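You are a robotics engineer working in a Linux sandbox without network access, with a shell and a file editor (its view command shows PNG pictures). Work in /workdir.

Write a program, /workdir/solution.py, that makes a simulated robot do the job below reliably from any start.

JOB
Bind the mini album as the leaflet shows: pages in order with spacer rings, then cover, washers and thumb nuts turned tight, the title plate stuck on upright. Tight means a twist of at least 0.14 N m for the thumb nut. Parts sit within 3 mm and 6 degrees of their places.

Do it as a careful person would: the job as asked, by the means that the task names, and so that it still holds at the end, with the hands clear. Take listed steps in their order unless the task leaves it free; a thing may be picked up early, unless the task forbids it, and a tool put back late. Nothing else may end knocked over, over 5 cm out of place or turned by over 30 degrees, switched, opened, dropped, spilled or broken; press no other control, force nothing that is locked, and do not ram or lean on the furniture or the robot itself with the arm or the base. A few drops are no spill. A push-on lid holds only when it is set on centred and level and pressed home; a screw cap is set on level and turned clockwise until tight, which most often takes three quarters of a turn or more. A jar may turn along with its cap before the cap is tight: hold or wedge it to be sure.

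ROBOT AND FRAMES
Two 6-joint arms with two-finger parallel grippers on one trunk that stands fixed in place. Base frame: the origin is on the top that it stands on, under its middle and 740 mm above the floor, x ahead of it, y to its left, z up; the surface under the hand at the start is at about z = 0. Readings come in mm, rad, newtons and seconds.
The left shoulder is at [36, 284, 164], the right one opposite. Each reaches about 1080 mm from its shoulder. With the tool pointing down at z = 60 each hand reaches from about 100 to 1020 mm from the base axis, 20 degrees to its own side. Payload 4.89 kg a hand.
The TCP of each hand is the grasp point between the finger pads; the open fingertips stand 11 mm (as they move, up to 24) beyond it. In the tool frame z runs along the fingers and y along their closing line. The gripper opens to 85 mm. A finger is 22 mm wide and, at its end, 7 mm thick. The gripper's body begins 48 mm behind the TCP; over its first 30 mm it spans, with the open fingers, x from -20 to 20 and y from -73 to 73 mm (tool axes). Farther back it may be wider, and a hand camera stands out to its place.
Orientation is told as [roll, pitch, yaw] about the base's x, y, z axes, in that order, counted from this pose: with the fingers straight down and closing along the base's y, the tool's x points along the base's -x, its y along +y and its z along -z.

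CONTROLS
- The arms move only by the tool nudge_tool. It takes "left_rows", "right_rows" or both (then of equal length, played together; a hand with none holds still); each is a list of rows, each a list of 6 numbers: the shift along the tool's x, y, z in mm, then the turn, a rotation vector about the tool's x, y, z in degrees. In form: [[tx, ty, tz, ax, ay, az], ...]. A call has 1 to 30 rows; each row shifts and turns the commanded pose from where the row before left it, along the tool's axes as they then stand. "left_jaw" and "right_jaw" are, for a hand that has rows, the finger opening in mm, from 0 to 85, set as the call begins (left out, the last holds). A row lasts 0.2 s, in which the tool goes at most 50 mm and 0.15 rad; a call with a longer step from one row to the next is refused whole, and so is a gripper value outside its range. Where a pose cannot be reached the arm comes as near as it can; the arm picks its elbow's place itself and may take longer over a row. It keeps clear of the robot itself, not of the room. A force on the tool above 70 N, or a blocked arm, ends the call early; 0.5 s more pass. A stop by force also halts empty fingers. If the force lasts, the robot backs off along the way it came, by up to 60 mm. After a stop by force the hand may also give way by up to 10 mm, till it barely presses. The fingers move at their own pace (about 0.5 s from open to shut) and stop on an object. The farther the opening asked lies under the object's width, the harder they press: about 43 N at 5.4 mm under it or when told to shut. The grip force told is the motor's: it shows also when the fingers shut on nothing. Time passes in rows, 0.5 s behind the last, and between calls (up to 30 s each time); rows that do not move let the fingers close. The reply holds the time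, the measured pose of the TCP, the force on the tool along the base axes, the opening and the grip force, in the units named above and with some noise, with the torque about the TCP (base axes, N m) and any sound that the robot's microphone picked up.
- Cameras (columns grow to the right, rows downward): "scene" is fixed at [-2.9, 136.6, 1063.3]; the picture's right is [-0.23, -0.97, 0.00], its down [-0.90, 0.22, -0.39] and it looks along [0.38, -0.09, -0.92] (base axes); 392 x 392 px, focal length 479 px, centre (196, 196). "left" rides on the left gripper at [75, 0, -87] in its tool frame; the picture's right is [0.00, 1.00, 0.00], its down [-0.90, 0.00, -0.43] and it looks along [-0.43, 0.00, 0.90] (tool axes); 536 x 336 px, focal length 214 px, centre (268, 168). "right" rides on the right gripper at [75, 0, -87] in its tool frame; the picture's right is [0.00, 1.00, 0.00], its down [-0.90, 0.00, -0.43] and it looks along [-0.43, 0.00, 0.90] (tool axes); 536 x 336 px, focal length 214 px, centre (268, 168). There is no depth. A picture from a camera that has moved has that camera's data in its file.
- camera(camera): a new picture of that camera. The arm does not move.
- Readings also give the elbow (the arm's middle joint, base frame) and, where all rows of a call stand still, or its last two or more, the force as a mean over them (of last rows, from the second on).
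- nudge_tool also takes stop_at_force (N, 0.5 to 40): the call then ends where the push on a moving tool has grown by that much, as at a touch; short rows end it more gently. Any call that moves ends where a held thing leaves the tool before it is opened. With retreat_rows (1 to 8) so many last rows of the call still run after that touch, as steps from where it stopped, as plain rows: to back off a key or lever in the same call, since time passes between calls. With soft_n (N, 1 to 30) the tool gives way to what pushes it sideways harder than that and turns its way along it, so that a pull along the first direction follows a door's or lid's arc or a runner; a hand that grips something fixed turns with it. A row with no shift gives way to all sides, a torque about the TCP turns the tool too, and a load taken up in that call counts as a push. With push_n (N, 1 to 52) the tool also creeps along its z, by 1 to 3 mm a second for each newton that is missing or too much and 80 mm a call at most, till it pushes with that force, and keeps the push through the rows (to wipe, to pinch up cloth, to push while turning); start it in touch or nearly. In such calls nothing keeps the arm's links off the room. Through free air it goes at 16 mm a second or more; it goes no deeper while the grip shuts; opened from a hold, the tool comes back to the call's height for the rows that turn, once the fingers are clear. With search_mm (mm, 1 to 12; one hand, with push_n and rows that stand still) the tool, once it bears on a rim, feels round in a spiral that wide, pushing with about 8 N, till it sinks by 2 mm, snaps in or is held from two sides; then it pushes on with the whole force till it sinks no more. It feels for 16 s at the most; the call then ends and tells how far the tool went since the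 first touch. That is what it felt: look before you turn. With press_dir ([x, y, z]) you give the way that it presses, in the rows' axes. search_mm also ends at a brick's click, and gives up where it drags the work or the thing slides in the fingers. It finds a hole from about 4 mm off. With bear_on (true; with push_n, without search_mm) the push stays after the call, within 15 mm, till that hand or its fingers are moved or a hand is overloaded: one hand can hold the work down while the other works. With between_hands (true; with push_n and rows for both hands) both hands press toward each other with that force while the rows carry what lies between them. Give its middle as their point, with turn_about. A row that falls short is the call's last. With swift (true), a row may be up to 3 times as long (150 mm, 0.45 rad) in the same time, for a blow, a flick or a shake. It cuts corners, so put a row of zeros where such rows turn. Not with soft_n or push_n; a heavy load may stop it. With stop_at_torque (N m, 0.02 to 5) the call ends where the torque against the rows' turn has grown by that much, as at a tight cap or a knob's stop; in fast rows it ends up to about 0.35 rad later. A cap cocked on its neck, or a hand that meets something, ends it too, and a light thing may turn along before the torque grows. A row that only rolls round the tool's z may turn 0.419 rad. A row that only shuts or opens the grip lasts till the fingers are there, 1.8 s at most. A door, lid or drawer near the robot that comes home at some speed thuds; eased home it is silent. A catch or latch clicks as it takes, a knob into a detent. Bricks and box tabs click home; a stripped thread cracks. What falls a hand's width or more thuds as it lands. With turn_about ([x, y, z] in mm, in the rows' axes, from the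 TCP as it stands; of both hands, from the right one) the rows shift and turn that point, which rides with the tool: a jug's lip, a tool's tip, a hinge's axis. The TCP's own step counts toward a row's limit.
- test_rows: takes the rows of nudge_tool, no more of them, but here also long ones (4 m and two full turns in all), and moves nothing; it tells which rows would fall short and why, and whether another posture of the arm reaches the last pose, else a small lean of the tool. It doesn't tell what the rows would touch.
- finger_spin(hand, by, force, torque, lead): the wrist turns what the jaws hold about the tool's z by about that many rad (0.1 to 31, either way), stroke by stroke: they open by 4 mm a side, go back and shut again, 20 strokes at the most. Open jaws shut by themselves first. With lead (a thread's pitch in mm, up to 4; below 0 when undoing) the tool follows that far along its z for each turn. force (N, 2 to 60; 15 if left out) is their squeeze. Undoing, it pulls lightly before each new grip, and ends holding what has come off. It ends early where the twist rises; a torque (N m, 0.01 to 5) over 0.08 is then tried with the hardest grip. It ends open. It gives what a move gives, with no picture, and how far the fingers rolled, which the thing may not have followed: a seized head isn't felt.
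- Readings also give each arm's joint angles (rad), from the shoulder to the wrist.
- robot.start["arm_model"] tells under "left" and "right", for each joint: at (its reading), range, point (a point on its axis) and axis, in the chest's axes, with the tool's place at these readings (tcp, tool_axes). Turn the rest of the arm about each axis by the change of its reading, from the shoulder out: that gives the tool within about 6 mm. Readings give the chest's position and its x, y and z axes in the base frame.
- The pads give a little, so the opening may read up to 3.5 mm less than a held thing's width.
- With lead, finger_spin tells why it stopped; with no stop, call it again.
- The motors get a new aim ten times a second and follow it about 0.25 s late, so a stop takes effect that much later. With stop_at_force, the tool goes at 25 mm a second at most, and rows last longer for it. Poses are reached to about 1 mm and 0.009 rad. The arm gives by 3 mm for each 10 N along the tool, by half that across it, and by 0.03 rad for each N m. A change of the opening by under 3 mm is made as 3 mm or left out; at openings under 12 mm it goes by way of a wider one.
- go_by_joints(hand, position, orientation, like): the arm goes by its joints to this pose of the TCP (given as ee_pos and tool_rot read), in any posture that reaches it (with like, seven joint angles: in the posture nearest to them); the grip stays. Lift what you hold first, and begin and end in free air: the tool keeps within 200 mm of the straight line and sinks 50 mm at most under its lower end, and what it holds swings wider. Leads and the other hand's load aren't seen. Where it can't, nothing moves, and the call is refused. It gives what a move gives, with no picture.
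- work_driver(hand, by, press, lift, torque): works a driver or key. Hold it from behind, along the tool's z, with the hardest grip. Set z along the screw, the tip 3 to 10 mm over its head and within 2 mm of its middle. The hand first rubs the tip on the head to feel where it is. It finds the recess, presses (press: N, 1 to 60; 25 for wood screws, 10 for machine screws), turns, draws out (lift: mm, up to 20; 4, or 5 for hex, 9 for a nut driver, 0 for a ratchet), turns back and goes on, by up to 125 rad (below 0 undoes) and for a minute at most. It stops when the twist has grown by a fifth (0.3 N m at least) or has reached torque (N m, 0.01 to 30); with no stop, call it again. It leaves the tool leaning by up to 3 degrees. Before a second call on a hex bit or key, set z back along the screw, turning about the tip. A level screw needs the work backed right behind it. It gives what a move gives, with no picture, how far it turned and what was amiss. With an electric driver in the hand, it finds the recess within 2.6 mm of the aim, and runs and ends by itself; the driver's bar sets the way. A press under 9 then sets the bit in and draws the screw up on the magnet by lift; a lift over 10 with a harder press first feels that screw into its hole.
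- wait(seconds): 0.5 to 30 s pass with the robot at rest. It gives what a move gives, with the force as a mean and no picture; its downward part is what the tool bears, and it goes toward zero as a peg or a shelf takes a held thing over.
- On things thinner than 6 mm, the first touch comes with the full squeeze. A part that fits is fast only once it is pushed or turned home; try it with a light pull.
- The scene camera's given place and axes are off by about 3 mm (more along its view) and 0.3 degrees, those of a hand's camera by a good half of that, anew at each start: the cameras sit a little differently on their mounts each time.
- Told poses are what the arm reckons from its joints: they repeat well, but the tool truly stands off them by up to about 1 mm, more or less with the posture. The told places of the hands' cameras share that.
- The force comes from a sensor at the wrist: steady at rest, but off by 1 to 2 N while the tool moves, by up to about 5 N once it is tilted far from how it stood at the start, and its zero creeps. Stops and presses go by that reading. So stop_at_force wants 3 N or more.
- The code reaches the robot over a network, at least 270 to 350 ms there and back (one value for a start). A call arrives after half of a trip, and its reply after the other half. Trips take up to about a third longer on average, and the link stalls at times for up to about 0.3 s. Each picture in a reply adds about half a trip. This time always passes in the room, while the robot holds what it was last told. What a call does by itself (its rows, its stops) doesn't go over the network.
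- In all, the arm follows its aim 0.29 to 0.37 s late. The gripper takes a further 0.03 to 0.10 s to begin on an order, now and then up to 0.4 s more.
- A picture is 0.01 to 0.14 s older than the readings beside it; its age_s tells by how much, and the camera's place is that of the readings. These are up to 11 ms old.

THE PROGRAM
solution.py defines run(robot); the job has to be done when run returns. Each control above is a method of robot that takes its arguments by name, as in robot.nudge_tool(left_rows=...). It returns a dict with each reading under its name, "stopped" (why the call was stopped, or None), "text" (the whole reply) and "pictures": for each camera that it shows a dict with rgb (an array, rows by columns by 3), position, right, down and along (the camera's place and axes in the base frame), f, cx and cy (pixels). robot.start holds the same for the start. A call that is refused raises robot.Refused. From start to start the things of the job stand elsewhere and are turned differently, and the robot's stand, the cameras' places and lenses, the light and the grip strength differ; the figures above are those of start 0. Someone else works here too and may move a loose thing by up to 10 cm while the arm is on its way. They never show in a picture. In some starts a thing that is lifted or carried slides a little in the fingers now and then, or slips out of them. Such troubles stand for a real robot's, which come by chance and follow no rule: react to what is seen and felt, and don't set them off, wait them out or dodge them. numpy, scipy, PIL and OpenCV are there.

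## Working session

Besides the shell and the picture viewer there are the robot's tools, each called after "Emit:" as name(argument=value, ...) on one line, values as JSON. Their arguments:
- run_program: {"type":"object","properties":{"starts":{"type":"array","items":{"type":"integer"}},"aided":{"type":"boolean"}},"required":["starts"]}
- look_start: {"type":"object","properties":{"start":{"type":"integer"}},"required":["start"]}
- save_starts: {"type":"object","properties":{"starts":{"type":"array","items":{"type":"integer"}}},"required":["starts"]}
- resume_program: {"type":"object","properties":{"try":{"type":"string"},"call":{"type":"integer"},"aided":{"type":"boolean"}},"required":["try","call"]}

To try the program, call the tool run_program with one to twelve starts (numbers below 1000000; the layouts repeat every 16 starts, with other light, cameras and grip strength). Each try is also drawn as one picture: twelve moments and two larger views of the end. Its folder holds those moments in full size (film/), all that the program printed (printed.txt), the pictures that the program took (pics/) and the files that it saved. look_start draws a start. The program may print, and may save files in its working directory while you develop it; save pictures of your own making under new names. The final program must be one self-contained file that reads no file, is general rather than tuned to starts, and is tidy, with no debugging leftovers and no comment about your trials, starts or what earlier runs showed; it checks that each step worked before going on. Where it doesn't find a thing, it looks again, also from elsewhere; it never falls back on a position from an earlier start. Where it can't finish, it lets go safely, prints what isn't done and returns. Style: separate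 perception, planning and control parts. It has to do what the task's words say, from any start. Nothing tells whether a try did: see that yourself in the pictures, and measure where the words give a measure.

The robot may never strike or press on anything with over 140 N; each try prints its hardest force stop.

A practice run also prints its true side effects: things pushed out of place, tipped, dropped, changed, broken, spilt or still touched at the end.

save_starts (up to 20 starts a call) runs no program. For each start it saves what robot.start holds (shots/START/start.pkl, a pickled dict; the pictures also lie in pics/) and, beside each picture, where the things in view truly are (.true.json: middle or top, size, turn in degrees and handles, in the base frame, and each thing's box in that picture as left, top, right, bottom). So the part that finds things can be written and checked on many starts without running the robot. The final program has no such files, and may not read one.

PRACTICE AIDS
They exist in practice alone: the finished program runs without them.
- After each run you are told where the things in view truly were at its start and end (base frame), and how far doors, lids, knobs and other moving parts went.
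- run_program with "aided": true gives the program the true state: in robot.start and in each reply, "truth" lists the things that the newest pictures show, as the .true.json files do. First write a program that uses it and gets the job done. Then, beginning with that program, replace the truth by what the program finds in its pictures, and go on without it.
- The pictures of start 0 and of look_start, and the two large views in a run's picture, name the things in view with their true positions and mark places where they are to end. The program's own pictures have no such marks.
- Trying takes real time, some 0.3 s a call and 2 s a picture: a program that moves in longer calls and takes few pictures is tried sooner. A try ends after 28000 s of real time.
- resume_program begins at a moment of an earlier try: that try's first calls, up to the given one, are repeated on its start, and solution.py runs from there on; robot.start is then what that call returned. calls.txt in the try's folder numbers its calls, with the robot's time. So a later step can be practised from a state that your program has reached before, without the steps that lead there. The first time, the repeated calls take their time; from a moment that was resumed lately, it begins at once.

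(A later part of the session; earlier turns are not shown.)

View /workdir/view/show.png

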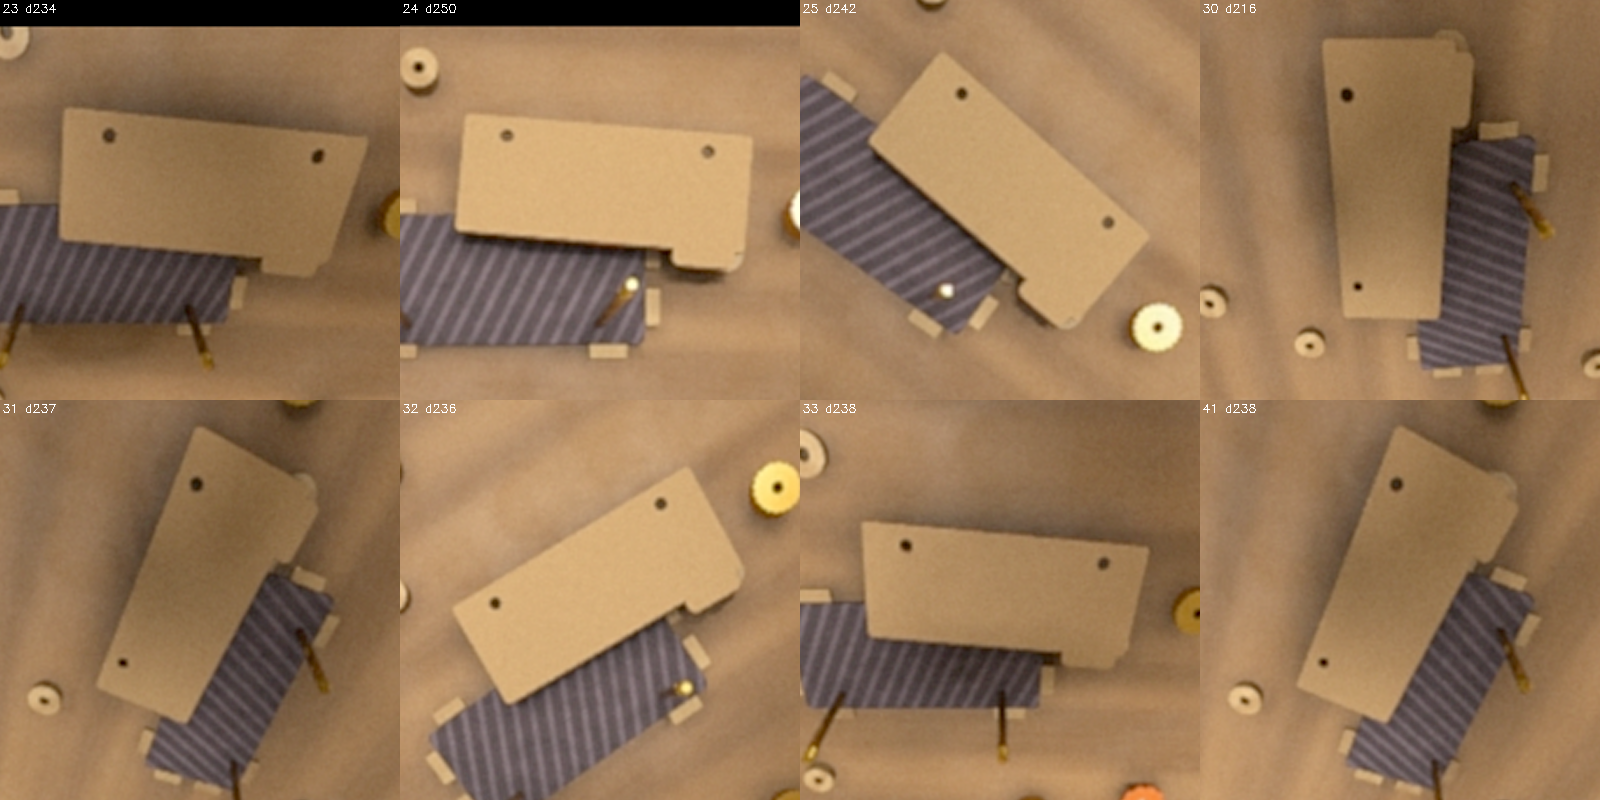

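```bash
cd /workdir && ls && wc -l src/*.py && cat src/a_head.py src/b_kit.py
```

```text
build.sh
dev
pics
runs
shots
solution.py
src
src_039
src_057
src_067
start0
view
  130 src/a_head.py
  162 src/b_kit.py
  582 src/c_perception.py
  422 src/d_planning.py
  273 src/e_control.py
  423 src/f_job.py
 1992 total
"""Bind the mini album: pages and spacer rings, cover, washers, thumb nuts, title plate.

Lengths are in mm and angles in degrees unless a name says otherwise.  A part's frame has its
origin in the middle of its underside, z up and x toward the bound edge.
"""
import contextlib
import functools
import itertools
import math
import operator
from dataclasses import dataclass, field

import cv2
import numpy as np
from scipy.optimize import least_squares
from scipy.spatial.transform import Rotation

first = operator.itemgetter(0)


# ======================================================================================
# Geometry
# ======================================================================================

class Pose:
    """A rigid placement: position p and rotation matrix R."""

    def __init__(self, p=(0, 0, 0), R=None):
        self.p = np.array(p, float)
        self.R = np.eye(3) if R is None else R

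    def __matmul__(self, other):
        return Pose(self.p + self.R @ other.p, self.R @ other.R)

    def __add__(self, shift):
        return Pose(self.p + shift, self.R)

    def __call__(self, points):
        return np.asarray(points, float) @ self.R.T + self.p

    def inv(self):
        return Pose(-self.R.T @ self.p, self.R.T)

    def at_height(self, z):
        return Pose((self.p[0], self.p[1], z), self.R)

    @property
    def yaw(self):
        """Heading of the y axis, which is the closing line for a tool."""
        return math.degrees(math.atan2(-self.R[0, 1], self.R[1, 1]))

    @property
    def tilt(self):
        return math.degrees(math.acos(np.clip(self.R[2, 2], -1, 1)))


def turn(axis, degrees):
    return Rotation.from_euler(axis, degrees, degrees=True).as_matrix()


def spin(vector):
    return Rotation.from_rotvec(vector).as_matrix()


def spin_vector(R):
    return Rotation.from_matrix(R).as_rotvec()


def flat(p, yaw=0.0):
    """Pose of a thing that lies level."""
    return Pose(p, turn("z", yaw))


def wrap(degrees, period=360.0):
    return (degrees + period / 2) % period - period / 2


def unit(vectors):
    return vectors / (np.linalg.norm(vectors, axis=-1, keepdims=True) + 1e-12)


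def apart(a, b):
    """Distance between two points as seen from above."""
    return math.hypot(a[0] - b[0], a[1] - b[1])


# ======================================================================================
# The arm and the hand
# ======================================================================================

FINGERS_DOWN = np.diag([-1.0, 1.0, -1.0])
CAMERA_ON_TOOL = Pose((75, 0, -87), turn("y", -25.5) @ turn("z", 90))
PALM_ROW = 296                                  # the palm fills the picture below this row
CLEAR_GAZE = np.array([-0.14, 0.0, 0.99])       # middle of the view that the fingers leave free
ARM_BASE = np.array([60.0, 420.0, 164.0])       # of the left arm; the right one is its mirror image
UPPER_ARM, FOREARM, HAND_LENGTH = 425.0, 392.0, 242.0


def tool(p, yaw=0.0, lean=0.0, roll=0.0):
    """Tool pose with the fingers down; a positive lean swings the tips away from the camera."""
    return Pose(p, turn("z", yaw) @ turn("y", -lean) @ turn("x", roll) @ FINGERS_DOWN)


def arm_joints(side, pose):
    """Middles of both halves of an arm's elbow and of its three wrist joints for a tool pose."""
    mirror = np.array([1, 1 if side == "left" else -1, 1])
    hand = pose((0, 0, -HAND_LENGTH)) * mirror - ARM_BASE
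    heading = math.atan2(hand[1], hand[0]) + math.asin(min(1.0, 134 / math.hypot(*hand[:2])))
    outward, aside, up = turn("z", math.degrees(heading)).T
    link = np.cross(pose.R[:, 2] * mirror, aside)
    knuckle = hand - 100 * link / np.linalg.norm(link)
    wrist = knuckle + 127 * aside
    span = math.hypot(wrist @ outward, wrist @ up)
    bend = math.acos(np.clip((UPPER_ARM ** 2 + span ** 2 - FOREARM ** 2) / (2 * UPPER_ARM * span), -1, 1))
    rise = math.atan2(wrist @ up, wrist @ outward) + bend
    elbow = UPPER_ARM * (math.cos(rise) * outward + math.sin(rise) * up)
    return (np.array([elbow - 138 * aside, elbow, wrist, knuckle, hand]) + ARM_BASE) * mirror


def tip_length(jaw):
    """How far the fingertips stand beyond the TCP at an opening."""
    return float(np.interp(jaw, [0, 16, 24, 40, 57, 70, 85], [24.1, 24.5, 24.1, 22.6, 19.8, 16.3, 11]))


def finger_sections(jaw):
    """Cross sections of one finger from tip to palm: (z, half width in x, inner y, outer y)."""
    tip, face = tip_length(jaw), jaw / 2
    return [(tip, 11, face, face + 7.5), (tip - 16, 11, face, face + 8), (tip - 20, 11, face, face + 15),
            (tip - 38, 12, face, face + 25), (tip - 48, 19, face * 0.9, face + 33),
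            (-80, 20, 8, max(face + 33, 68))]


# ======================================================================================
# The kit: shapes of the parts, and the order that the leaflet shows
# ======================================================================================

BRIGHT, DARK, EITHER = 1, -1, 0     # how the inside of an edge compares with its outside
EDGE = np.dtype([("point", float, 3), ("normal", float, 3), ("tangent", float, 3),
                 ("contrast", float), ("wall", float), ("group", "U8")])


def level_edges(group, points, normals, z, contrast, wall=0):
    """Samples of level edges, with outward normals and the height of the wall below them."""
    return np.array([((x, y, z), (nx, ny, 0), (-ny, nx, 0), contrast, wall, group)
                     for (x, y), (nx, ny) in zip(points, normals)], EDGE)


def circle(group, radius, z, contrast, count, middle=(0, 0)):
    angles = (np.arange(count) + 0.5) * 2 * np.pi / count
    normals = np.column_stack([np.cos(angles), np.sin(angles)])
    return level_edges(group, np.add(middle, radius * normals), normals, z, contrast)


def rectangle(group, x0, x1, half_y, z, contrast, wall=0, corner=4, pitch=2.0, near_side=True):
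    xs = np.linspace(x0 + corner, x1 - corner, int((x1 - x0) / pitch))
    ys = np.linspace(corner - half_y, half_y - corner, int(half_y / pitch))
    samples = [((x, s * half_y), (0, s)) for x in xs for s in (-1, 1)] + [((x1, y), (1, 0)) for y in ys]
    if near_side:
        samples += [((x0, y), (-1, 0)) for y in ys]
    return level_edges(group, *zip(*samples), z, contrast, wall)


@dataclass(eq=False)
class Kind:
    """A kind of part: how it looks, how it is taken and where it sits in the album."""
    name: str
    size: tuple                 # extent along x, along y, height
    edges: list
    colour: str = ""
    count: int = 1
    is_round: bool = False
    waviness: float = 0.0       # how far its edges may seem to stray from the samples
    grip_x: float = 0.0         # where the fingers take it, and how wide it is there
    grip_width: float = 0.0
    grip_tips: float = 0.0      # height of the fingertips over its underside
    squeezes: tuple = (20,)     # how far under its width the jaw is set, stage by stage till the grip is firm
    firm_grip: float = 16.0
    seat_x: float = 0.0         # its origin's distance ahead of the posts when it is bound
    rise: float = 0.0           # how much it adds to the stack
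    boxes: tuple = ()           # its bulk where that isn't its full size: (x of the middle, extent along x, y, z)
    collar: float = 0.0         # height of a narrower foot

    def tilt(self, pose):
        """How far it is from lying the right way up; a disc without a collar may lie on either face."""
        return min(pose.tilt, 180 - pose.tilt) if self.is_round and not self.collar else pose.tilt

    def edges_seen_from(self, eye):
        """Edge samples for an eye given in the part's frame."""
        edges = np.concatenate(self.edges)
        edges["point"][:, 2] -= edges["wall"] * (((eye - edges["point"]) * edges["normal"]).sum(1) > 0)
        return edges


class Cylinder(Kind):
    """A ring or a nut, which may lie on either face, lean, or stand on its rim."""

    def edges_seen_from(self, eye):
        edges, height = np.concatenate(self.edges), self.size[2]
        toward = unit(eye - (0, 0, height / 2))
        rim = edges[edges["group"] == "rim"]
        if abs(toward[2]) < 0.3:
            edges = rim[abs(rim["normal"] @ toward) > 0.5]
        if abs(toward[2]) < 0.8:
            foot = rim[rim["normal"] @ toward > 0.3]
            foot["point"][:, 2] = self.collar
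            side = unit(np.cross((0, 0, 1), toward))
            flanks = np.array([(s * side * self.size[0] / 2 + (0, 0, z), s * side, (0, 0, 1), EITHER, 0, "rim")
                               for s in (-1, 1) for z in np.linspace(self.collar, height, 6)[1:-1]], EDGE)
            edges = np.concatenate([edges, foot[::2], flanks])
        if toward[2] < 0:
            edges["point"][:, 2] = height + self.collar * (edges["group"] == "rim") - edges["point"][:, 2]
        return edges


class Sheet(Kind):
    """A page or the cover, whose plain back shows just its outline and its holes."""

    def edges_seen_from(self, eye):
        if eye[2] > 0:
            return super().edges_seen_from(eye)
        edges = np.concatenate(self.edges)
        outline = edges[edges["group"] == "outline"]
        outline["point"][:, 2], outline["contrast"] = 0, EITHER
        return np.concatenate([outline, *(circle("hole", HOLE_RADIUS, 0, DARK, 12, (-self.seat_x, y)) for y in (-POST_Y, POST_Y))])


POST_Y = 42.0
HOLE_RADIUS = 2.65
TAB_Y = 43.5


def page(colour):
    edges = [rectangle("photo", -17.0, 5.0, 41.6, 11, BRIGHT, corner=2),
             rectangle("outline", -22, 27.1, 60, 3, EITHER, wall=3, pitch=2.5, near_side=False),
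             *(circle("hole", HOLE_RADIUS, 3, DARK, 12, (19, y)) for y in (-POST_Y, POST_Y))]
    return Sheet(colour + " page", (56, 120, 11), edges, colour, boxes=((0, 56, 120, 3), (-6, 24, 86, 11)),
                 grip_x=-6.0, grip_width=24, grip_tips=4.8, seat_x=-19.0, rise=2.9)


def disc(shape, name, width, height, rim, **more):
    edges = [circle("rim", rim, height, EITHER, 32), circle("hole", HOLE_RADIUS, height, DARK, 12)]
    return shape(name, (width, width, height), edges, is_round=True, grip_width=width, rise=height, **more)


PAGES = [page(colour) for colour in ("orange", "green", "yellow", "purple")]
RING = disc(Cylinder, "spacer ring", 16, 8, 8.05, count=8, grip_tips=2.0)
NUT = disc(Cylinder, "thumb nut", 20, 12, 10.25, count=2, grip_tips=3.0, colour="yellow orange", collar=3.0)
WASHER = disc(Kind, "washer", 24, 3, 11.8, count=2, grip_tips=-2.0, colour="orange", waviness=0.7)
FRAME_X = -8.5
COVER = Sheet("cover", (57, 124, 3.5),
              [rectangle("outline", -28.5, 28.5, 62, 3.5, DARK, wall=3.5, pitch=2.5),
               *(rectangle("frame", FRAME_X - 10.2 - d, FRAME_X + 10.2 + d, 26.1 + d, 3.5, contrast)
                 for d, contrast in ((0.8, BRIGHT), (-0.8, DARK)))],
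              "dark", waviness=0.4, grip_width=57, grip_tips=-3, squeezes=(4, 7, 10), seat_x=-19.5, rise=3.5)
PLATE = Kind("title plate", (22, 54, 6), [rectangle("label", -9.6, 9.6, 25.5, 6, BRIGHT, pitch=1.5)],
             "cream", waviness=0.3, grip_width=22, grip_tips=1.5, squeezes=(0.8, 1.0, 1.2, 1.4), firm_grip=0.9,
             seat_x=COVER.seat_x + FRAME_X, rise=6)
TITLE_SIZE = (9, 42)
BACK = Kind("back cover", (57, 124, 3.7), [rectangle("outline", -28.5, 28.5, 62, 3.7, DARK, wall=2, pitch=1.5)],
            "dark", seat_x=-19.5, rise=3.7)
BOARD = Kind("board", (330, 660, 8), [rectangle("outline", -165, 165, 330, 8, DARK, wall=6, corner=15, pitch=8)])
SHEETS = PAGES + [COVER]
LOOSE_KINDS = SHEETS + [PLATE, WASHER, NUT, RING]

BACK_ON_BOARD = Pose((15.5, 0, 8))
JIG_STOPS = [(32, 46, 3, 8), (12.3, 65, 8, 3)]      # around the back cover, in mirrored fours: middle and half size
PEDESTAL = 8.0                      # height of the blocks that the flat parts are laid out on
LEAFLET_FOOT, LEAFLET_HALF_WIDTH = 165.0, 210.0     # in the board's frame
LEAFLET_RUN, LEAFLET_HEIGHT = 138.0, 265.0
WALL_X, WALL_Y = 375.0, -645.0      # the pinboard on the back wall, and the side wall
SHAFT_TOP, STUD_TOP = 63.0, 72.0    # heights over the table of a post's shoulder and of its threaded end
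THREAD_START = 67.2                 # height at which a nut that is set on comes to rest in the thread


@dataclass(eq=False)
class Step:
    """A part, and its seat in the album's frame, whose origin is on the table midway between the posts."""
    kind: Kind
    seat: Pose

    def __str__(self):
        side = {1: " on the left post", -1: " on the right post", 0: ""}[int(np.sign(self.seat.p[1]))]
        return f"{self.kind.name}{side} at {self.seat.p[2]:.0f} mm"


def leaflet_steps():
    """The back cover, which is there already, and all that goes on it, in the leaflet's order."""
    steps, level = [], BOARD.size[2]
    for kind in (BACK, *(layer for sheet in PAGES for layer in (sheet, RING)), COVER, WASHER, NUT):
        steps += [Step(kind, Pose((kind.seat_x, y, level))) for y in ((POST_Y, -POST_Y) if kind.is_round else (0,))]
        level += kind.rise
    return steps + [Step(PLATE, Pose((PLATE.seat_x, 0, level - NUT.rise - WASHER.rise)))]
```

```bash
cd /workdir && cat src/c_perception.py
```

```text
# ======================================================================================
# Perception: views and the camera's mount
# ======================================================================================

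COLOURS = {"wood": (0.25, 0.40), "orange": (0.72, 0.94), "green": (-0.14, 0.85), "yellow": (0.21, 0.99),
           "purple": (0.44, -0.52), "dark": (0.18, 0.04), "cream": (0.11, 0.25)}     # log(R/G), log(G/B)


@dataclass
class Calibration:
    """How a hand camera's told pose relates to the arm's readings and to where it truly sits."""
    shift: np.ndarray = field(default_factory=lambda: np.zeros(3))
    mount: Pose = field(default_factory=Pose)
    done: bool = False


class View:
    """One picture of a hand camera, with the geometry to measure in it."""

    def __init__(self, picture, tcp, jaw, calibration):
        self.rgb = np.ascontiguousarray(picture["rgb"], np.uint8)
        self.tone = self.rgb.astype(np.float32)
        self.f = picture["f"]
        self.centre = np.array([picture["cx"], picture["cy"]]) - 0.5
        self.told = Pose(picture["position"], np.column_stack([picture[k] for k in ("right", "down", "along")]))
        self.tcp, self.jaw, self.calibration = np.array(tcp, float), jaw, calibration

    @property
    def camera(self):
        return self.told @ self.calibration.mount + self.calibration.shift

    @property
    def tool(self):
        return self.told @ CAMERA_ON_TOOL.inv() + self.calibration.shift

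    def project(self, points):
        local = self.camera.inv()(points)
        return self.centre + self.f * local[..., :2] / np.maximum(local[..., 2:], 1e-3)

    def rays(self, pixels):
        """Unit directions through pixels, in the camera's own axes."""
        return unit(np.column_stack([(pixels - self.centre) / self.f, np.ones(len(pixels))]))

    def free(self):
        """Mask of the pixels that the hand itself doesn't cover."""
        mask = np.full(self.rgb.shape[:2], 255, np.uint8)
        for side in (-1, 1):
            rims = [[(x, side * y, z) for x in (-half, half) for y in (inner, outer)]
                    for z, half, inner, outer in finger_sections(self.jaw)]
            for a, b in zip(rims, rims[1:]):
                corners = np.clip(self.project(self.tool(a + b)), -4000, 4000)
                cv2.fillConvexPoly(mask, cv2.convexHull(np.int32(corners.round())), 0)
        mask[PALM_ROW:] = 0
        return cv2.erode(mask, np.ones((3, 3), np.uint8), borderValue=0)

    def shows(self, point):
        column, row = self.project(point).round().astype(int)
        return 0 <= row < self.free.shape[0] and 0 <= column < self.free.shape[1] and self.free[row, column] > 0

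    def on_plane(self, pixels, z):
        """Where the rays through pixels meet a level plane."""
        camera = self.camera
        rays = self.rays(np.asarray(pixels, float)) @ camera.R.T
        return camera.p + rays * ((z - camera.p[2]) / np.minimum(rays[:, 2], -1e-3))[:, None]

    def colours(self):
        """Number of the nearest entry of COLOURS for each pixel."""
        red, green, blue = np.moveaxis(np.log(cv2.GaussianBlur(self.tone, None, 0.8) + 12), 2, 0)
        gaps = np.array([(red - green - a) ** 2 + (green - blue - b) ** 2 for a, b in COLOURS.values()])
        is_dim = green < np.median(green[self.free > 0]) - 0.1
        gaps[list(COLOURS).index("dark")] += ~is_dim
        gaps[list(COLOURS).index("cream")] += is_dim
        return gaps.argmin(0)

    def sample(self, image, pixels, how=cv2.INTER_LINEAR):
        return cv2.remap(image, np.float32(pixels), None, how)


def match_views(views):
    """Feature matches between all pairs of views, as (view numbers, rays) for either end."""
    sift = cv2.SIFT_create(contrastThreshold=0.015, enable_precise_upscale=True)
    found = []
    for view in views:
        grey = cv2.cvtColor(view.rgb, cv2.COLOR_RGB2GRAY)
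        grey = np.uint8(np.clip(grey * (120.0 / max(np.median(grey), 20)), 0, 255))
        keys, looks = sift.detectAndCompute(grey, cv2.erode(view.free, np.ones((11, 11), np.uint8)))
        found.append((view.rays(np.array([k.pt for k in keys]).reshape(-1, 2)), looks))
    matches = []
    for i, j in itertools.combinations(range(len(views)), 2):
        (rays_i, looks_i), (rays_j, looks_j) = found[i], found[j]
        if min(len(rays_i), len(rays_j)) > 5:
            matches += [(i, j, *rays_i[a.queryIdx], *rays_j[a.trainIdx])
                        for a, b in cv2.BFMatcher().knnMatch(looks_i, looks_j, k=2) if a.distance < 0.7 * b.distance]
    matches = np.array(matches).reshape(-1, 8)
    return (matches[:, 0].astype(int), matches[:, 2:5]), (matches[:, 1].astype(int), matches[:, 5:8])


def crossing(o1, d1, o2, d2):
    """For pairs of rays: their gap, the sine of their angle, and how far along each they pass one another."""
    normal = np.cross(d1, d2)
    sine = np.linalg.norm(normal, axis=1) + 1e-9
    range1, range2 = [(np.cross(o2 - o1, d) * normal).sum(1) / sine ** 2 for d in (d2, d1)]
    return ((o2 - o1) * normal).sum(1) / sine, sine, range1, range2


def calibrate(views):
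    """Find the camera's mount that makes matched rays meet; tells whether that worked."""
    ends = match_views(views)
    places, axes = np.array([v.told.p for v in views]), np.array([v.told.R for v in views])

    def misses(x, keep):
        (o1, d1), (o2, d2) = [(places[n[keep]] + axes[n[keep]] @ x[:3],
                               np.einsum("nij,nj->ni", axes[n[keep]], rays[keep] @ spin(x[3:]).T)) for n, rays in ends]
        gap, sine, range1, range2 = crossing(o1, d1, o2, d2)
        pixels = gap / (np.hypot(range1, range2) + 1) * views[0].f
        return pixels, sine, np.minimum(range1, range2), o1[:, 2] + d1[:, 2] * range1

    x = np.zeros(6)
    for limit in (5.0, 1.0):
        pixels, sine, distance, height = misses(x, slice(None))
        keep = (abs(pixels) < limit) & (sine > 0.15) & (distance > 80) & (height > -15) & (height < 280)
        if keep.sum() < 150:
            return False
        x = least_squares(lambda y: np.r_[misses(y, keep)[0], y[:3] / 12, y[3:] / 0.02], x,
                          loss="cauchy", f_scale=limit / 5, x_scale=[1, 1, 1, 0.004, 0.004, 0.004]).x
    calibration = views[0].calibration
    calibration.shift = calibration.shift + np.mean([v.tcp - v.tool.p for v in views], axis=0)
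    calibration.mount, calibration.done = Pose(x[:3], spin(x[3:])), True
    return True


# ======================================================================================
# Perception: fitting a part's edges to pictures
# ======================================================================================

FAINT_EDGE = 0.025      # relative change per pixel below which an edge counts as grain


@dataclass(eq=False)
class Sighting:
    """A part's measured pose, and the share of each edge group that the pictures bear out."""
    kind: Kind
    pose: Pose
    shares: dict = field(default_factory=dict)
    seen: float = 0.0           # how much of the part lay in view, summed over the pictures

    @property
    def middle(self):
        return self.pose((0, 0, self.kind.size[2] / 2))

    @property
    def is_level(self):
        return self.pose.tilt < 1

    @property
    def heights(self):
        """Heights of its lowest and its highest point."""
        reach = abs(self.pose.R[2]) * self.kind.size / 2
        reach = reach[2] + (math.hypot(*reach[:2]) if self.kind.is_round else reach[:2].sum())
        return self.middle[2] - reach, self.middle[2] + reach

    def top_at(self, point):
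        """Height of its upper face at a point over it."""
        x, y, _ = self.pose.inv()(point)
        tops = [c for middle, a, b, c in self.kind.boxes if abs(x - middle) < a / 2 + 2 and abs(y) < b / 2 + 2]
        return self.pose((x, y, max(tops)))[2] if tops else self.heights[1]

    @property
    def holes(self):
        """Where a page's or the cover's holes are."""
        return [self.pose((-self.kind.seat_x, y, self.kind.rise / 2)) for y in (-POST_Y, POST_Y) if self.kind in SHEETS]

    @property
    def rim(self):
        """Points along its outline."""
        edges = np.concatenate(self.kind.edges)
        return self.pose(edges["point"][np.isin(edges["group"], ("outline", "rim", "label"))][::3])

    def levelling(self, pivot, share=1.0):
        """The motion that turns it about a point till it lies level, or a share of the way."""
        R = spin(unit(np.cross(self.pose.R[:, 2], (0, 0, 1))) * math.radians(self.pose.tilt) * share)
        return Pose(pivot - R @ pivot, R)

    @property
    def fallen(self):
        """How it lies after falling over on its back."""
        return Sighting(self.kind, self.levelling(self.rim[self.rim[:, 2].argmin()]) @ self.pose)

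    @property
    def score(self):
        return float(np.mean(list(self.shares.values()))) if self.shares else 0.0


def measure_edges(view, kind, pose, span, skip):
    """Search across each of a part's edge samples for the picture's edge.

    Returns for the samples in view: their groups, the offsets (px), the edge strengths and how
    each offset changes with a small shift and turn of the part in its own axes.
    """
    placed = view.camera.inv() @ pose
    edges = kind.edges_seen_from(placed.inv().p)
    local = placed(edges["point"])
    depth = np.maximum(local[:, 2:], 1.0)
    pixels = view.centre + view.f * local[:, :2] / depth
    slopes = view.f / depth[:, None] * (placed.R.T[None, :, :2] - placed.R[2][None, :, None] * (local / depth)[:, None, :2])
    along = unit(np.einsum("ni,nij->nj", edges["tangent"], slopes))
    across = along[:, ::-1] * [1, -1]
    across *= np.sign(np.einsum("ni,nij,nj->n", edges["normal"], slopes, across))[:, None]

    steps = np.arange(-math.ceil(2 * span) - 2, math.ceil(2 * span) + 3) / 2
    line = pixels[:, None] + steps[:, None] * across[:, None]
    free = view.sample(view.free, line, cv2.INTER_NEAREST) > 0
    inside = free[:, abs(steps) <= 1.5].all(1) & (edges["group"] != skip)
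    left, middle, right = (view.sample(view.tone, line + s * along[:, None], cv2.INTER_CUBIC) for s in (-0.8, 0, 0.8))
    profile = (left + middle + right) / 3
    fall = profile[:, :-2] - profile[:, 2:]
    change, sideways = np.linalg.norm(fall, axis=2), np.linalg.norm(left - right, axis=2)[:, 1:-1] / 1.6
    strength = change / (np.linalg.norm(profile.mean(1), axis=1)[:, None] + 30)
    strength *= (edges["contrast"][:, None] * fall.sum(2) >= 0) & free[:, 1:-1]

    before, here, after = strength[:, :-2], strength[:, 1:-1], strength[:, 2:]
    merit = here * (here >= before) * (here > after) / (1 + (steps[2:-2] / span) ** 2)
    pick = np.arange(len(edges)), merit.argmax(1)
    bend = np.maximum(2 * here[pick] - before[pick] - after[pick], 1e-6)
    offsets = steps[2:-2][pick[1]] + np.clip((after[pick] - before[pick]) / bend, -1, 1) / 4
    is_edge = (merit[pick] > 0) & (sideways < 0.7 * change)[:, 1:-1][pick]
    pull = np.einsum("nij,nj->ni", slopes, across)
    jacobian = np.hstack([pull, np.cross(edges["point"], pull)])
    return edges["group"][inside], offsets[inside], (here[pick] * is_edge)[inside], jacobian[inside]


def fit(kind, guess, views, slack, spans=(4, 3, 2, 2), skip=""):
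    """Refine a part's pose; slack says how far it may be off along and about its own axes."""
    stiffness = 1 / np.maximum(np.r_[slack[:3], np.radians(slack[3:])], 1e-5) ** 2
    pose = guess
    if not views:
        return Sighting(kind, guess)
    for span in (*spans, 2.5):
        groups, offsets, strengths, jacobian = map(
            np.concatenate, zip(*[measure_edges(view, kind, pose, span, skip) for view in views]))
        if len(groups) < 8:
            return Sighting(kind, guess)
        moved = guess.inv() @ pose
        moved = np.r_[moved.p, spin_vector(moved.R)]
        trust = np.clip(strengths / (3 * FAINT_EDGE), 0, 1) ** 2
        step = np.zeros(6)
        for scale in (span, span / 2, span / 3, span / 4):
            weights = trust / (1 + ((offsets - jacobian @ step) / scale) ** 2) ** 2
            step = np.linalg.solve((jacobian.T * weights) @ jacobian + np.diag(stiffness),
                                   (jacobian.T * weights) @ offsets - stiffness * moved)
        pose = pose @ Pose(step[:3], spin(step[3:]))
    tolerance = 0.8 + kind.waviness * np.linalg.norm(jacobian[:, :3], axis=1)
    agrees = (abs(offsets - jacobian @ step) < tolerance) & (strengths > FAINT_EDGE)
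    shares = {str(g): float(agrees[groups == g].mean()) for g in set(groups) if (groups == g).sum() >= 6}
    return Sighting(kind, pose, shares, len(groups) / sum(map(len, kind.edges)))


# ======================================================================================
# Perception: finding things
# ======================================================================================

def is_coloured(view, names):
    return np.float32(np.isin(view.colours, [list(COLOURS).index(name) for name in names.split()]) & (view.free > 0))


def closed(mask, width):
    return cv2.morphologyEx(mask, cv2.MORPH_CLOSE, np.ones((width, width), np.uint8))


def blobs(view, mask, size, top, leeway):
    """Places and headings of the patches in a mask that have about a size at a height."""
    for contour in cv2.findContours(mask, cv2.RETR_LIST, cv2.CHAIN_APPROX_SIMPLE)[0]:
        if cv2.contourArea(cv2.convexHull(contour)) < 30:
            continue
        (x, y), (a, b), angle = cv2.minAreaRect(np.float32(view.on_plane(contour[:, 0], top)[:, :2]))
        if abs(min(a, b) / size[0] - 0.97) < 0.33 + leeway and abs(max(a, b) / size[1] - 0.97) < 0.23 + leeway:
            yield np.array([x, y, top]), wrap(angle + (90 if a > b else 0), 180)


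def colour_blobs(view, kind, top, leeway=0.0):
    """Places and headings of patches that have a kind's colour and size, or that look like the plate's title."""
    mask = closed(np.uint8(is_coloured(view, kind.colour)), 3 if kind in (PLATE, NUT) else 1)
    found = [(place, yaw * (not kind.is_round)) for place, yaw in blobs(view, mask, kind.size, top, leeway)]
    if kind is PLATE:
        red = view.tone[..., 0]
        strokes = (red < 0.88 * closed(red, 5)) & (cv2.erode(closed(mask, 5), np.ones((3, 3), np.uint8)) > 0)
        found += blobs(view, closed(np.uint8(strokes), 5), TITLE_SIZE, top, leeway)
    return found


def plan_view(view, image, middle, half, z, how=cv2.INTER_LINEAR):
    """An image of a view, redrawn as a level square seen from above: x by columns, y by rows, 1 mm each."""
    camera = view.camera.inv()
    lens = np.array([[view.f, 0, view.centre[0]], [0, view.f, view.centre[1]], [0, 0, 1]])
    warp = lens @ np.column_stack([camera.R[:, 0], camera.R[:, 1], camera((middle[0] - half, middle[1] - half, z))])
    return cv2.warpPerspective(image, warp, (2 * half, 2 * half), flags=how | cv2.WARP_INVERSE_MAP)


def peaks(response, floor, view, middle, half, z):
    """Places of a plan's local maxima that the view doesn't see at too flat an angle."""
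    rows, columns = np.nonzero((response > floor) & (response == cv2.dilate(response, np.ones((11, 11), np.uint8))))
    points = np.column_stack([middle[0] - half + columns, middle[1] - half + rows, np.full(len(rows), z)])
    return points[np.linalg.norm((points - view.camera.p)[:, :2], axis=1) < 1.6 * (view.camera.p[2] - z)]


def dark_holes(view, middle, half, z):
    """Places where a small dark spot lies in a wood or brass coloured face."""
    light = np.log(np.maximum(plan_view(view, view.tone[..., :2].mean(2), middle, half, z, cv2.INTER_CUBIC), 0) + 12)
    light = cv2.GaussianBlur(light, None, 0.9)
    face = plan_view(view, is_coloured(view, "wood yellow cream"), middle, half, z)
    around = [np.roll(light, (round(5.2 * math.sin(a)), round(5.2 * math.cos(a))), (0, 1))
              for a in np.arange(8) * np.pi / 4]
    return peaks((np.min(around, axis=0) - light) * (cv2.blur(face, (13, 13)) > 0.7), 0.09, view, middle, half, z)


def best_views(views, point, count=5):
    """The views that show a point from nearest by."""
    return sorted((v for v in views if v.shows(point)), key=lambda v: np.linalg.norm(v.camera.p - point))[:count]


def find_board(views):
    """The board's pose, found from the back cover that is fixed on it; None if it isn't seen."""
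    guesses = [flat(p - (0, 0, BACK.size[2]), yaw) @ BACK_ON_BOARD.inv()
               for view in views for p, yaw in colour_blobs(view, BACK, BOARD.size[2] + BACK.size[2])]
    fits = [fit(BOARD, guess, views, (10, 10, 0, 0, 0, 3), spans=(9, 6, 4, 2)) for guess in guesses]
    best = max(fits, key=lambda s: s.score * min(s.seen, 0.4), default=None)
    return best.pose if best and best.score > 0.6 and best.seen > 0.25 else None


def refine_board(board, views):
    """The board's heading from its long edges, and its place from the crisper outline of the back cover."""
    board = fit(BOARD, board, views, (10, 10, 0, 0, 0, 3)).pose
    back = fit(BACK, board @ BACK_ON_BOARD, best_views(views, board.p, 8), (3, 3, 0, 0, 0, 0))
    return back.pose @ BACK_ON_BOARD.inv()


def surface_height(board, point):
    """Height of the board or of the table under a point."""
    x, y, _ = board.inv()(point)
    return board.p[2] + BOARD.size[2] * (abs(x) < BOARD.size[0] / 2 and abs(y) < BOARD.size[1] / 2)


def behind_leaflet(board, view, point):
    """Whether the leaflet, with its drawings of the parts, is what a view shows at a point."""
    eye, far = board.inv()([view.camera.p, point])
    ahead = [(p[0] - LEAFLET_FOOT) * LEAFLET_HEIGHT - p[2] * LEAFLET_RUN for p in (eye, far)]
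    if ahead[0] >= 0 or ahead[1] <= 0:
        return False
    return abs((eye + (far - eye) * ahead[0] / (ahead[0] - ahead[1]))[1]) < LEAFLET_HALF_WIDTH + 3


def plate_bands(plate, views):
    """Mean light along a plate's length in bands that lie 0.5 mm apart, from 16 mm below its middle to 16 above."""
    grid = np.stack(np.meshgrid(np.arange(-16, 16.1, 0.5), np.arange(-21, 21.1, 0.5), [PLATE.size[2]], indexing="ij"), -1)
    return sum(view.sample(view.tone, view.project(plate(grid[:, :, 0]))).mean((1, 2)) for view in views)


def is_upright(plate, views):
    """Whether the title reads upright in the plate's frame: its tall letters leave the top band lighter."""
    light = plate_bands(plate, views)
    return light[35:40].mean() > light[25:30].mean()


def fills_frame(plate, views):
    """Whether a light label lies in the frame on the dark cover, whose edges alone look much the same."""
    light = plate_bands(plate, views)
    return light[18:47].mean() > 1.4 * light[:4].mean()


def turned_upright(part, views):
    """A part's sighting with a plate's ends told apart by its title."""
    if part.kind is PLATE and not is_upright(part.pose, views):
        part.pose = part.pose @ flat((0, 0, 0), 180)
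    return part


def headings(kind, yaw):
    """The headings to try for a part whose long edges run along a direction."""
    return [yaw] if kind.is_round or kind is PLATE else [yaw, yaw + 180]


def best_of(sightings):
    return max(sightings, key=operator.attrgetter("score"))


def fit_flat_part(kind, yaw, place, floor, views):
    """Best fit of a part that lies on the floor or on a pedestal, either way round, or else leans there."""
    slack = (6, 6, 4, 0, 0, 0 if kind.is_round else 8)
    level = best_of(fit(kind, flat((*place[:2], floor + lift), heading), views, slack, spans=(6, 4, 3, 2))
                    for lift in (PEDESTAL, 0) for heading in headings(kind, yaw))
    if 0.5 < level.score < 0.85 and len(views) > 1:
        leaning = fit_stray(kind, yaw, level.middle, views)
        if leaning.score > max(level.score + 0.08, 0.75):
            return leaning
    return turned_upright(level, views)


def turned_over(kind, pose):
    return pose @ Pose((0, 0, kind.size[2]), turn("x", 180))


def fit_lying_disc(place, floor, views):
    """Best fit of a ring or a nut that lies on one of its faces with its hole at a place."""
    pose = flat((*place[:2], floor))
    return best_of(fit(kind, guess, views, (3, 3, 3, 0, 0, 0))
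                   for kind, guess in ((RING, pose), (NUT, pose), (NUT, turned_over(NUT, pose))))


def attitudes(kind, yaw):
    """The ways to try that a part may lean."""
    if not kind.is_round:
        return [turn("z", heading) @ turn("x", along) @ turn("y", across)
                for heading in headings(kind, yaw) for along in range(-30, 31, 15) for across in range(-80, 81, 20)]
    tilts = {RING: (45, 90), NUT: (45, 90, 135, 180), WASHER: (18, 45)}[kind]
    return [np.eye(3)] + [turn("z", toward) @ turn("y", tilt) @ turn("z", -toward)
                          for tilt in tilts for toward in range(0, 360, 40 if tilt == 90 else 60)]


def fit_stray(kind, yaw, place, views):
    """Best fit of a part that may lean any way, with its middle, or a ring's hole, near a place."""
    swivel, spans = (0, (5, 3)) if kind.is_round else (8, (9, 6, 4))
    origin = Pose((0, 0, -{RING: 8, NUT: 7, PLATE: 6}.get(kind, 3)))
    fits = [fit(kind, Pose(place, R) @ origin, views, (5, 5, 5, 25, 25, swivel), spans) for R in attitudes(kind, yaw)]
    best = best_of(fit(kind, s.pose, views, (3, 3, 3, 15, 15, swivel)) for s in sorted(fits, key=lambda s: -s.score)[:4])
    if kind.tilt(best.pose) < (10 if kind.is_round else 2.5):
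        level = flat(best.middle - (0, 0, kind.size[2] / 2), best.pose.yaw)
        best = fit(kind, level, views, (3, 3, 3, 0, 0, swivel))
    elif kind.tilt(best.pose) < best.pose.tilt:
        best.pose = turned_over(kind, best.pose)
    return turned_upright(best, views)


def fit_face_down(kind, holes, views):
    """Best fit of a page or cover that shows its back, with its two holes at some places."""
    middle, fits = np.mean(holes, axis=0), []
    for along in (unit(holes[0] - holes[1]), unit(holes[1] - holes[0])):
        outward = unit(np.cross(along, (0, 0, 1)))
        upright = np.column_stack([outward, along, np.cross(outward, along)])
        fits += [fit(kind, Pose(middle, upright @ turn("y", tilt)) @ Pose((kind.seat_x, 0, 0)), views, (4, 4, 4, 4, 20, 4), (7, 5, 3))
                 for tilt in range(105, 256, 25)]
    return fit(kind, best_of(fits).pose, views, (3, 3, 3, 5, 10, 4))


def shows_back(sheet, views):
    """Whether a sheet has the colour of bare card all over, and not that of a face with its photo."""
    spots = sheet.pose([(x, y, 0) for x in (-15, -5, 5, 12) for y in range(-50, 51, 10)])
    return np.mean([is_coloured(view, "wood")[tuple(view.project(spot).round().astype(int)[::-1])]
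                    for view in views for spot in spots if view.shows(spot)]) > 0.6


def fit_again(part, views, spans=(4, 3, 2, 2)):
    """A part's pose measured anew near where it was seen; two views also tell which way up a lying nut is."""
    kind, lean = part.kind, 10 * (1 < part.pose.tilt < 179)
    guesses = [part.pose] + [turned_over(kind, part.pose)] * (kind is NUT and not lean and len(views) > 1)
    return best_of(fit(kind, guess, views, (4, 4, 1 + lean / 5, lean, lean, 4 * (not kind.is_round)), spans)
                   for guess in guesses)


def fit_in_hand(kind, hold, view):
    """Where a held part sits in the tool's frame, given about where it should."""
    part = fit(kind, view.tool @ hold, [view], (2, 2, 0, 0, 0, 0 if kind.is_round else 0.5), spans=(5, 3, 2, 2))
    part.pose = view.tool.inv() @ part.pose
    return part


def covers(sighting, point, margin=2.0):
    """Whether a point lies over a part's footprint."""
    x, y, _ = flat(sighting.middle, sighting.pose.yaw).inv()(point)
    size = sighting.kind.size
    if sighting.kind.is_round:
        return math.hypot(x, y) < size[0] / 2 + margin
    return abs(x) < size[0] / 2 + margin and abs(y) < size[1] / 2 + margin


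def is_sure(sighting, least=0.6):
    return sighting.score > least and sighting.seen > 0.6 and min(sighting.shares.values()) > least - 0.2


def clusters(points, reach=5.0):
    """Middles and sizes of the groups that points form, the largest first."""
    groups = []
    for near in sorted(np.linalg.norm(points[:, None] - points, axis=2) < reach, key=lambda row: -row.sum()):
        middle = points[near].mean(0)
        if all(np.linalg.norm(middle - other) > reach for other, _ in groups):
            groups.append((middle, near.sum()))
    return groups


class Search:
    """A search for loose parts in some views of a square around a point, apart from the known things."""

    def __init__(self, views, board, middle, half, known):
        self.views, self.board, self.middle, self.half = views, board, middle, half
        self.known, self.found = list(known), []
        self.top = board.p[2] + BOARD.size[2]

    def witnesses(self, point):
        return best_views([v for v in self.views if not behind_leaflet(self.board, v, point)], point)

    def is_new(self, point, may_lie_on_top=False):
        return max(abs(point[:2] - self.middle[:2])) < self.half and not any(
            covers(s, point) and not (may_lie_on_top and point[2] > s.top_at(point) + 0.5) for s in self.known + self.found)

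    def accept(self, sightings, least, may_lie_on_top=False):
        for sighting in sorted(sightings, key=lambda s: -s.score):
            if is_sure(sighting, least) and self.is_new(sighting.middle, may_lie_on_top):
                self.found.append(sighting)

    def fits(self, fit_part, places):
        return [fit_part(p, surface_height(self.board, p), self.witnesses(p))
                for p in places if self.is_new(p) and self.witnesses(p)]

    def marks(self, kind, z, leeway=0.0):
        """Eyes, spots on a level plane and headings of what looks like a kind's colour, or a ring's hole."""
        for view in self.views:
            spots = (colour_blobs(view, kind, z, leeway) if kind.colour else
                     [(spot, 0.0) for spot in dark_holes(view, self.middle, self.half + 20, z)])
            yield from ((view.camera.p, spot, yaw) for spot, yaw in spots
                        if not behind_leaflet(self.board, view, spot - (0, 0, z)))

    def find_flat_parts(self, kind):
        for _, spot, yaw in self.marks(kind, self.top + PEDESTAL / 2 + kind.rise):
            self.accept(self.fits(functools.partial(fit_flat_part, kind, yaw), [spot]), 0.55)

    def find_lying_discs(self):
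        holes = [eye + (spot - eye) * (surface_height(self.board, spot) + 9 - eye[2]) / (spot - eye)[2]
                 for eye, spot, _ in self.marks(RING, self.top + 5) if self.is_new(spot)]
        places = [place for place, votes in clusters(np.reshape(holes, (-1, 3)))[:80] if len(self.witnesses(place)) <= 3 * votes]
        self.accept(self.fits(fit_lying_disc, places), 0.6)

    def is_explained(self, eye, spot):
        """Whether a line of sight meets the middle or a hole of a known part."""
        marks = np.array([mark for s in self.known + self.found for mark in (s.pose((0, 0, s.kind.size[2])), *s.holes)])
        return np.linalg.norm(np.cross(marks - eye, unit(spot - eye)), axis=1).min() < 4.5

    def stray_marks(self, *kinds):
        return [mark for kind in kinds for mark in self.marks(kind, self.top + 10, leeway=0.35) if not self.is_explained(*mark[:2])]

    def meeting_points(self, marks, reach):
        """New places where the rays to marks meet, the likeliest first."""
        eyes, spots = np.reshape([mark[:2] for mark in marks], (-1, 2, 3)).transpose(1, 0, 2)
        rays, (i, j) = unit(spots - eyes), np.triu_indices(len(marks), 1)
        gap, sine, along, _ = crossing(eyes[i], rays[i], eyes[j], rays[j])
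        points = eyes[i] + rays[i] * along[:, None]
        points = points[(abs(gap) < 0.4 * reach) & (sine > 0.15) & (points[:, 2] > 0) & (points[:, 2] < STUD_TOP + 25)]
        groups = sorted(clusters(points, reach), key=lambda group: group[0][2] / 8 - group[1])
        return [p for p, _ in groups if self.is_new(p, True) and len(self.witnesses(p)) > 1]

    def find_strays(self, kind):
        """Parts that lean, stand on their rim or lie on other things."""
        marks = self.stray_marks(NUT, RING) if kind is NUT else self.stray_marks(kind)
        places = self.meeting_points(marks, 5.0)[:40] if kind.is_round else self.meeting_points(marks, 12.0)[:8]
        fits = [fit_stray(kind, min(marks, key=lambda m: apart(m[1], p))[2], p, self.witnesses(p)) for p in places]
        self.accept([s for s in fits if s.heights[0] > surface_height(self.board, s.middle) - 6],
                    0.78 if kind is PLATE else 0.6, True)

    def find_face_down(self, kind):
        """Sheets that show their backs, by their pairs of holes."""
        holes = self.meeting_points(self.stray_marks(RING), 5.0)[:40]
        pairs = [(a, b) for n, b in enumerate(holes) for a in holes[:n] if abs(np.linalg.norm(a - b) - 2 * POST_Y) < 4]
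        for pair in pairs[:12]:
            views = self.witnesses(np.mean(pair, axis=0))
            sheet = fit_face_down(kind, pair, views)
            if is_sure(sheet, 0.65) and shows_back(sheet, views):
                self.accept([sheet], 0.65, True)

    def run(self, kinds, strays):
        """The parts of some kinds that lie as they were laid out, or else the strays."""
        for kind in kinds:
            if strays:
                self.find_strays(kind)
                if kind in SHEETS and not any(s.kind is kind for s in self.found):
                    self.find_face_down(kind)
            elif not isinstance(kind, Cylinder):
                self.find_flat_parts(kind)
        if not strays and (RING in kinds or NUT in kinds):
            self.find_lying_discs()
        return self.found
```

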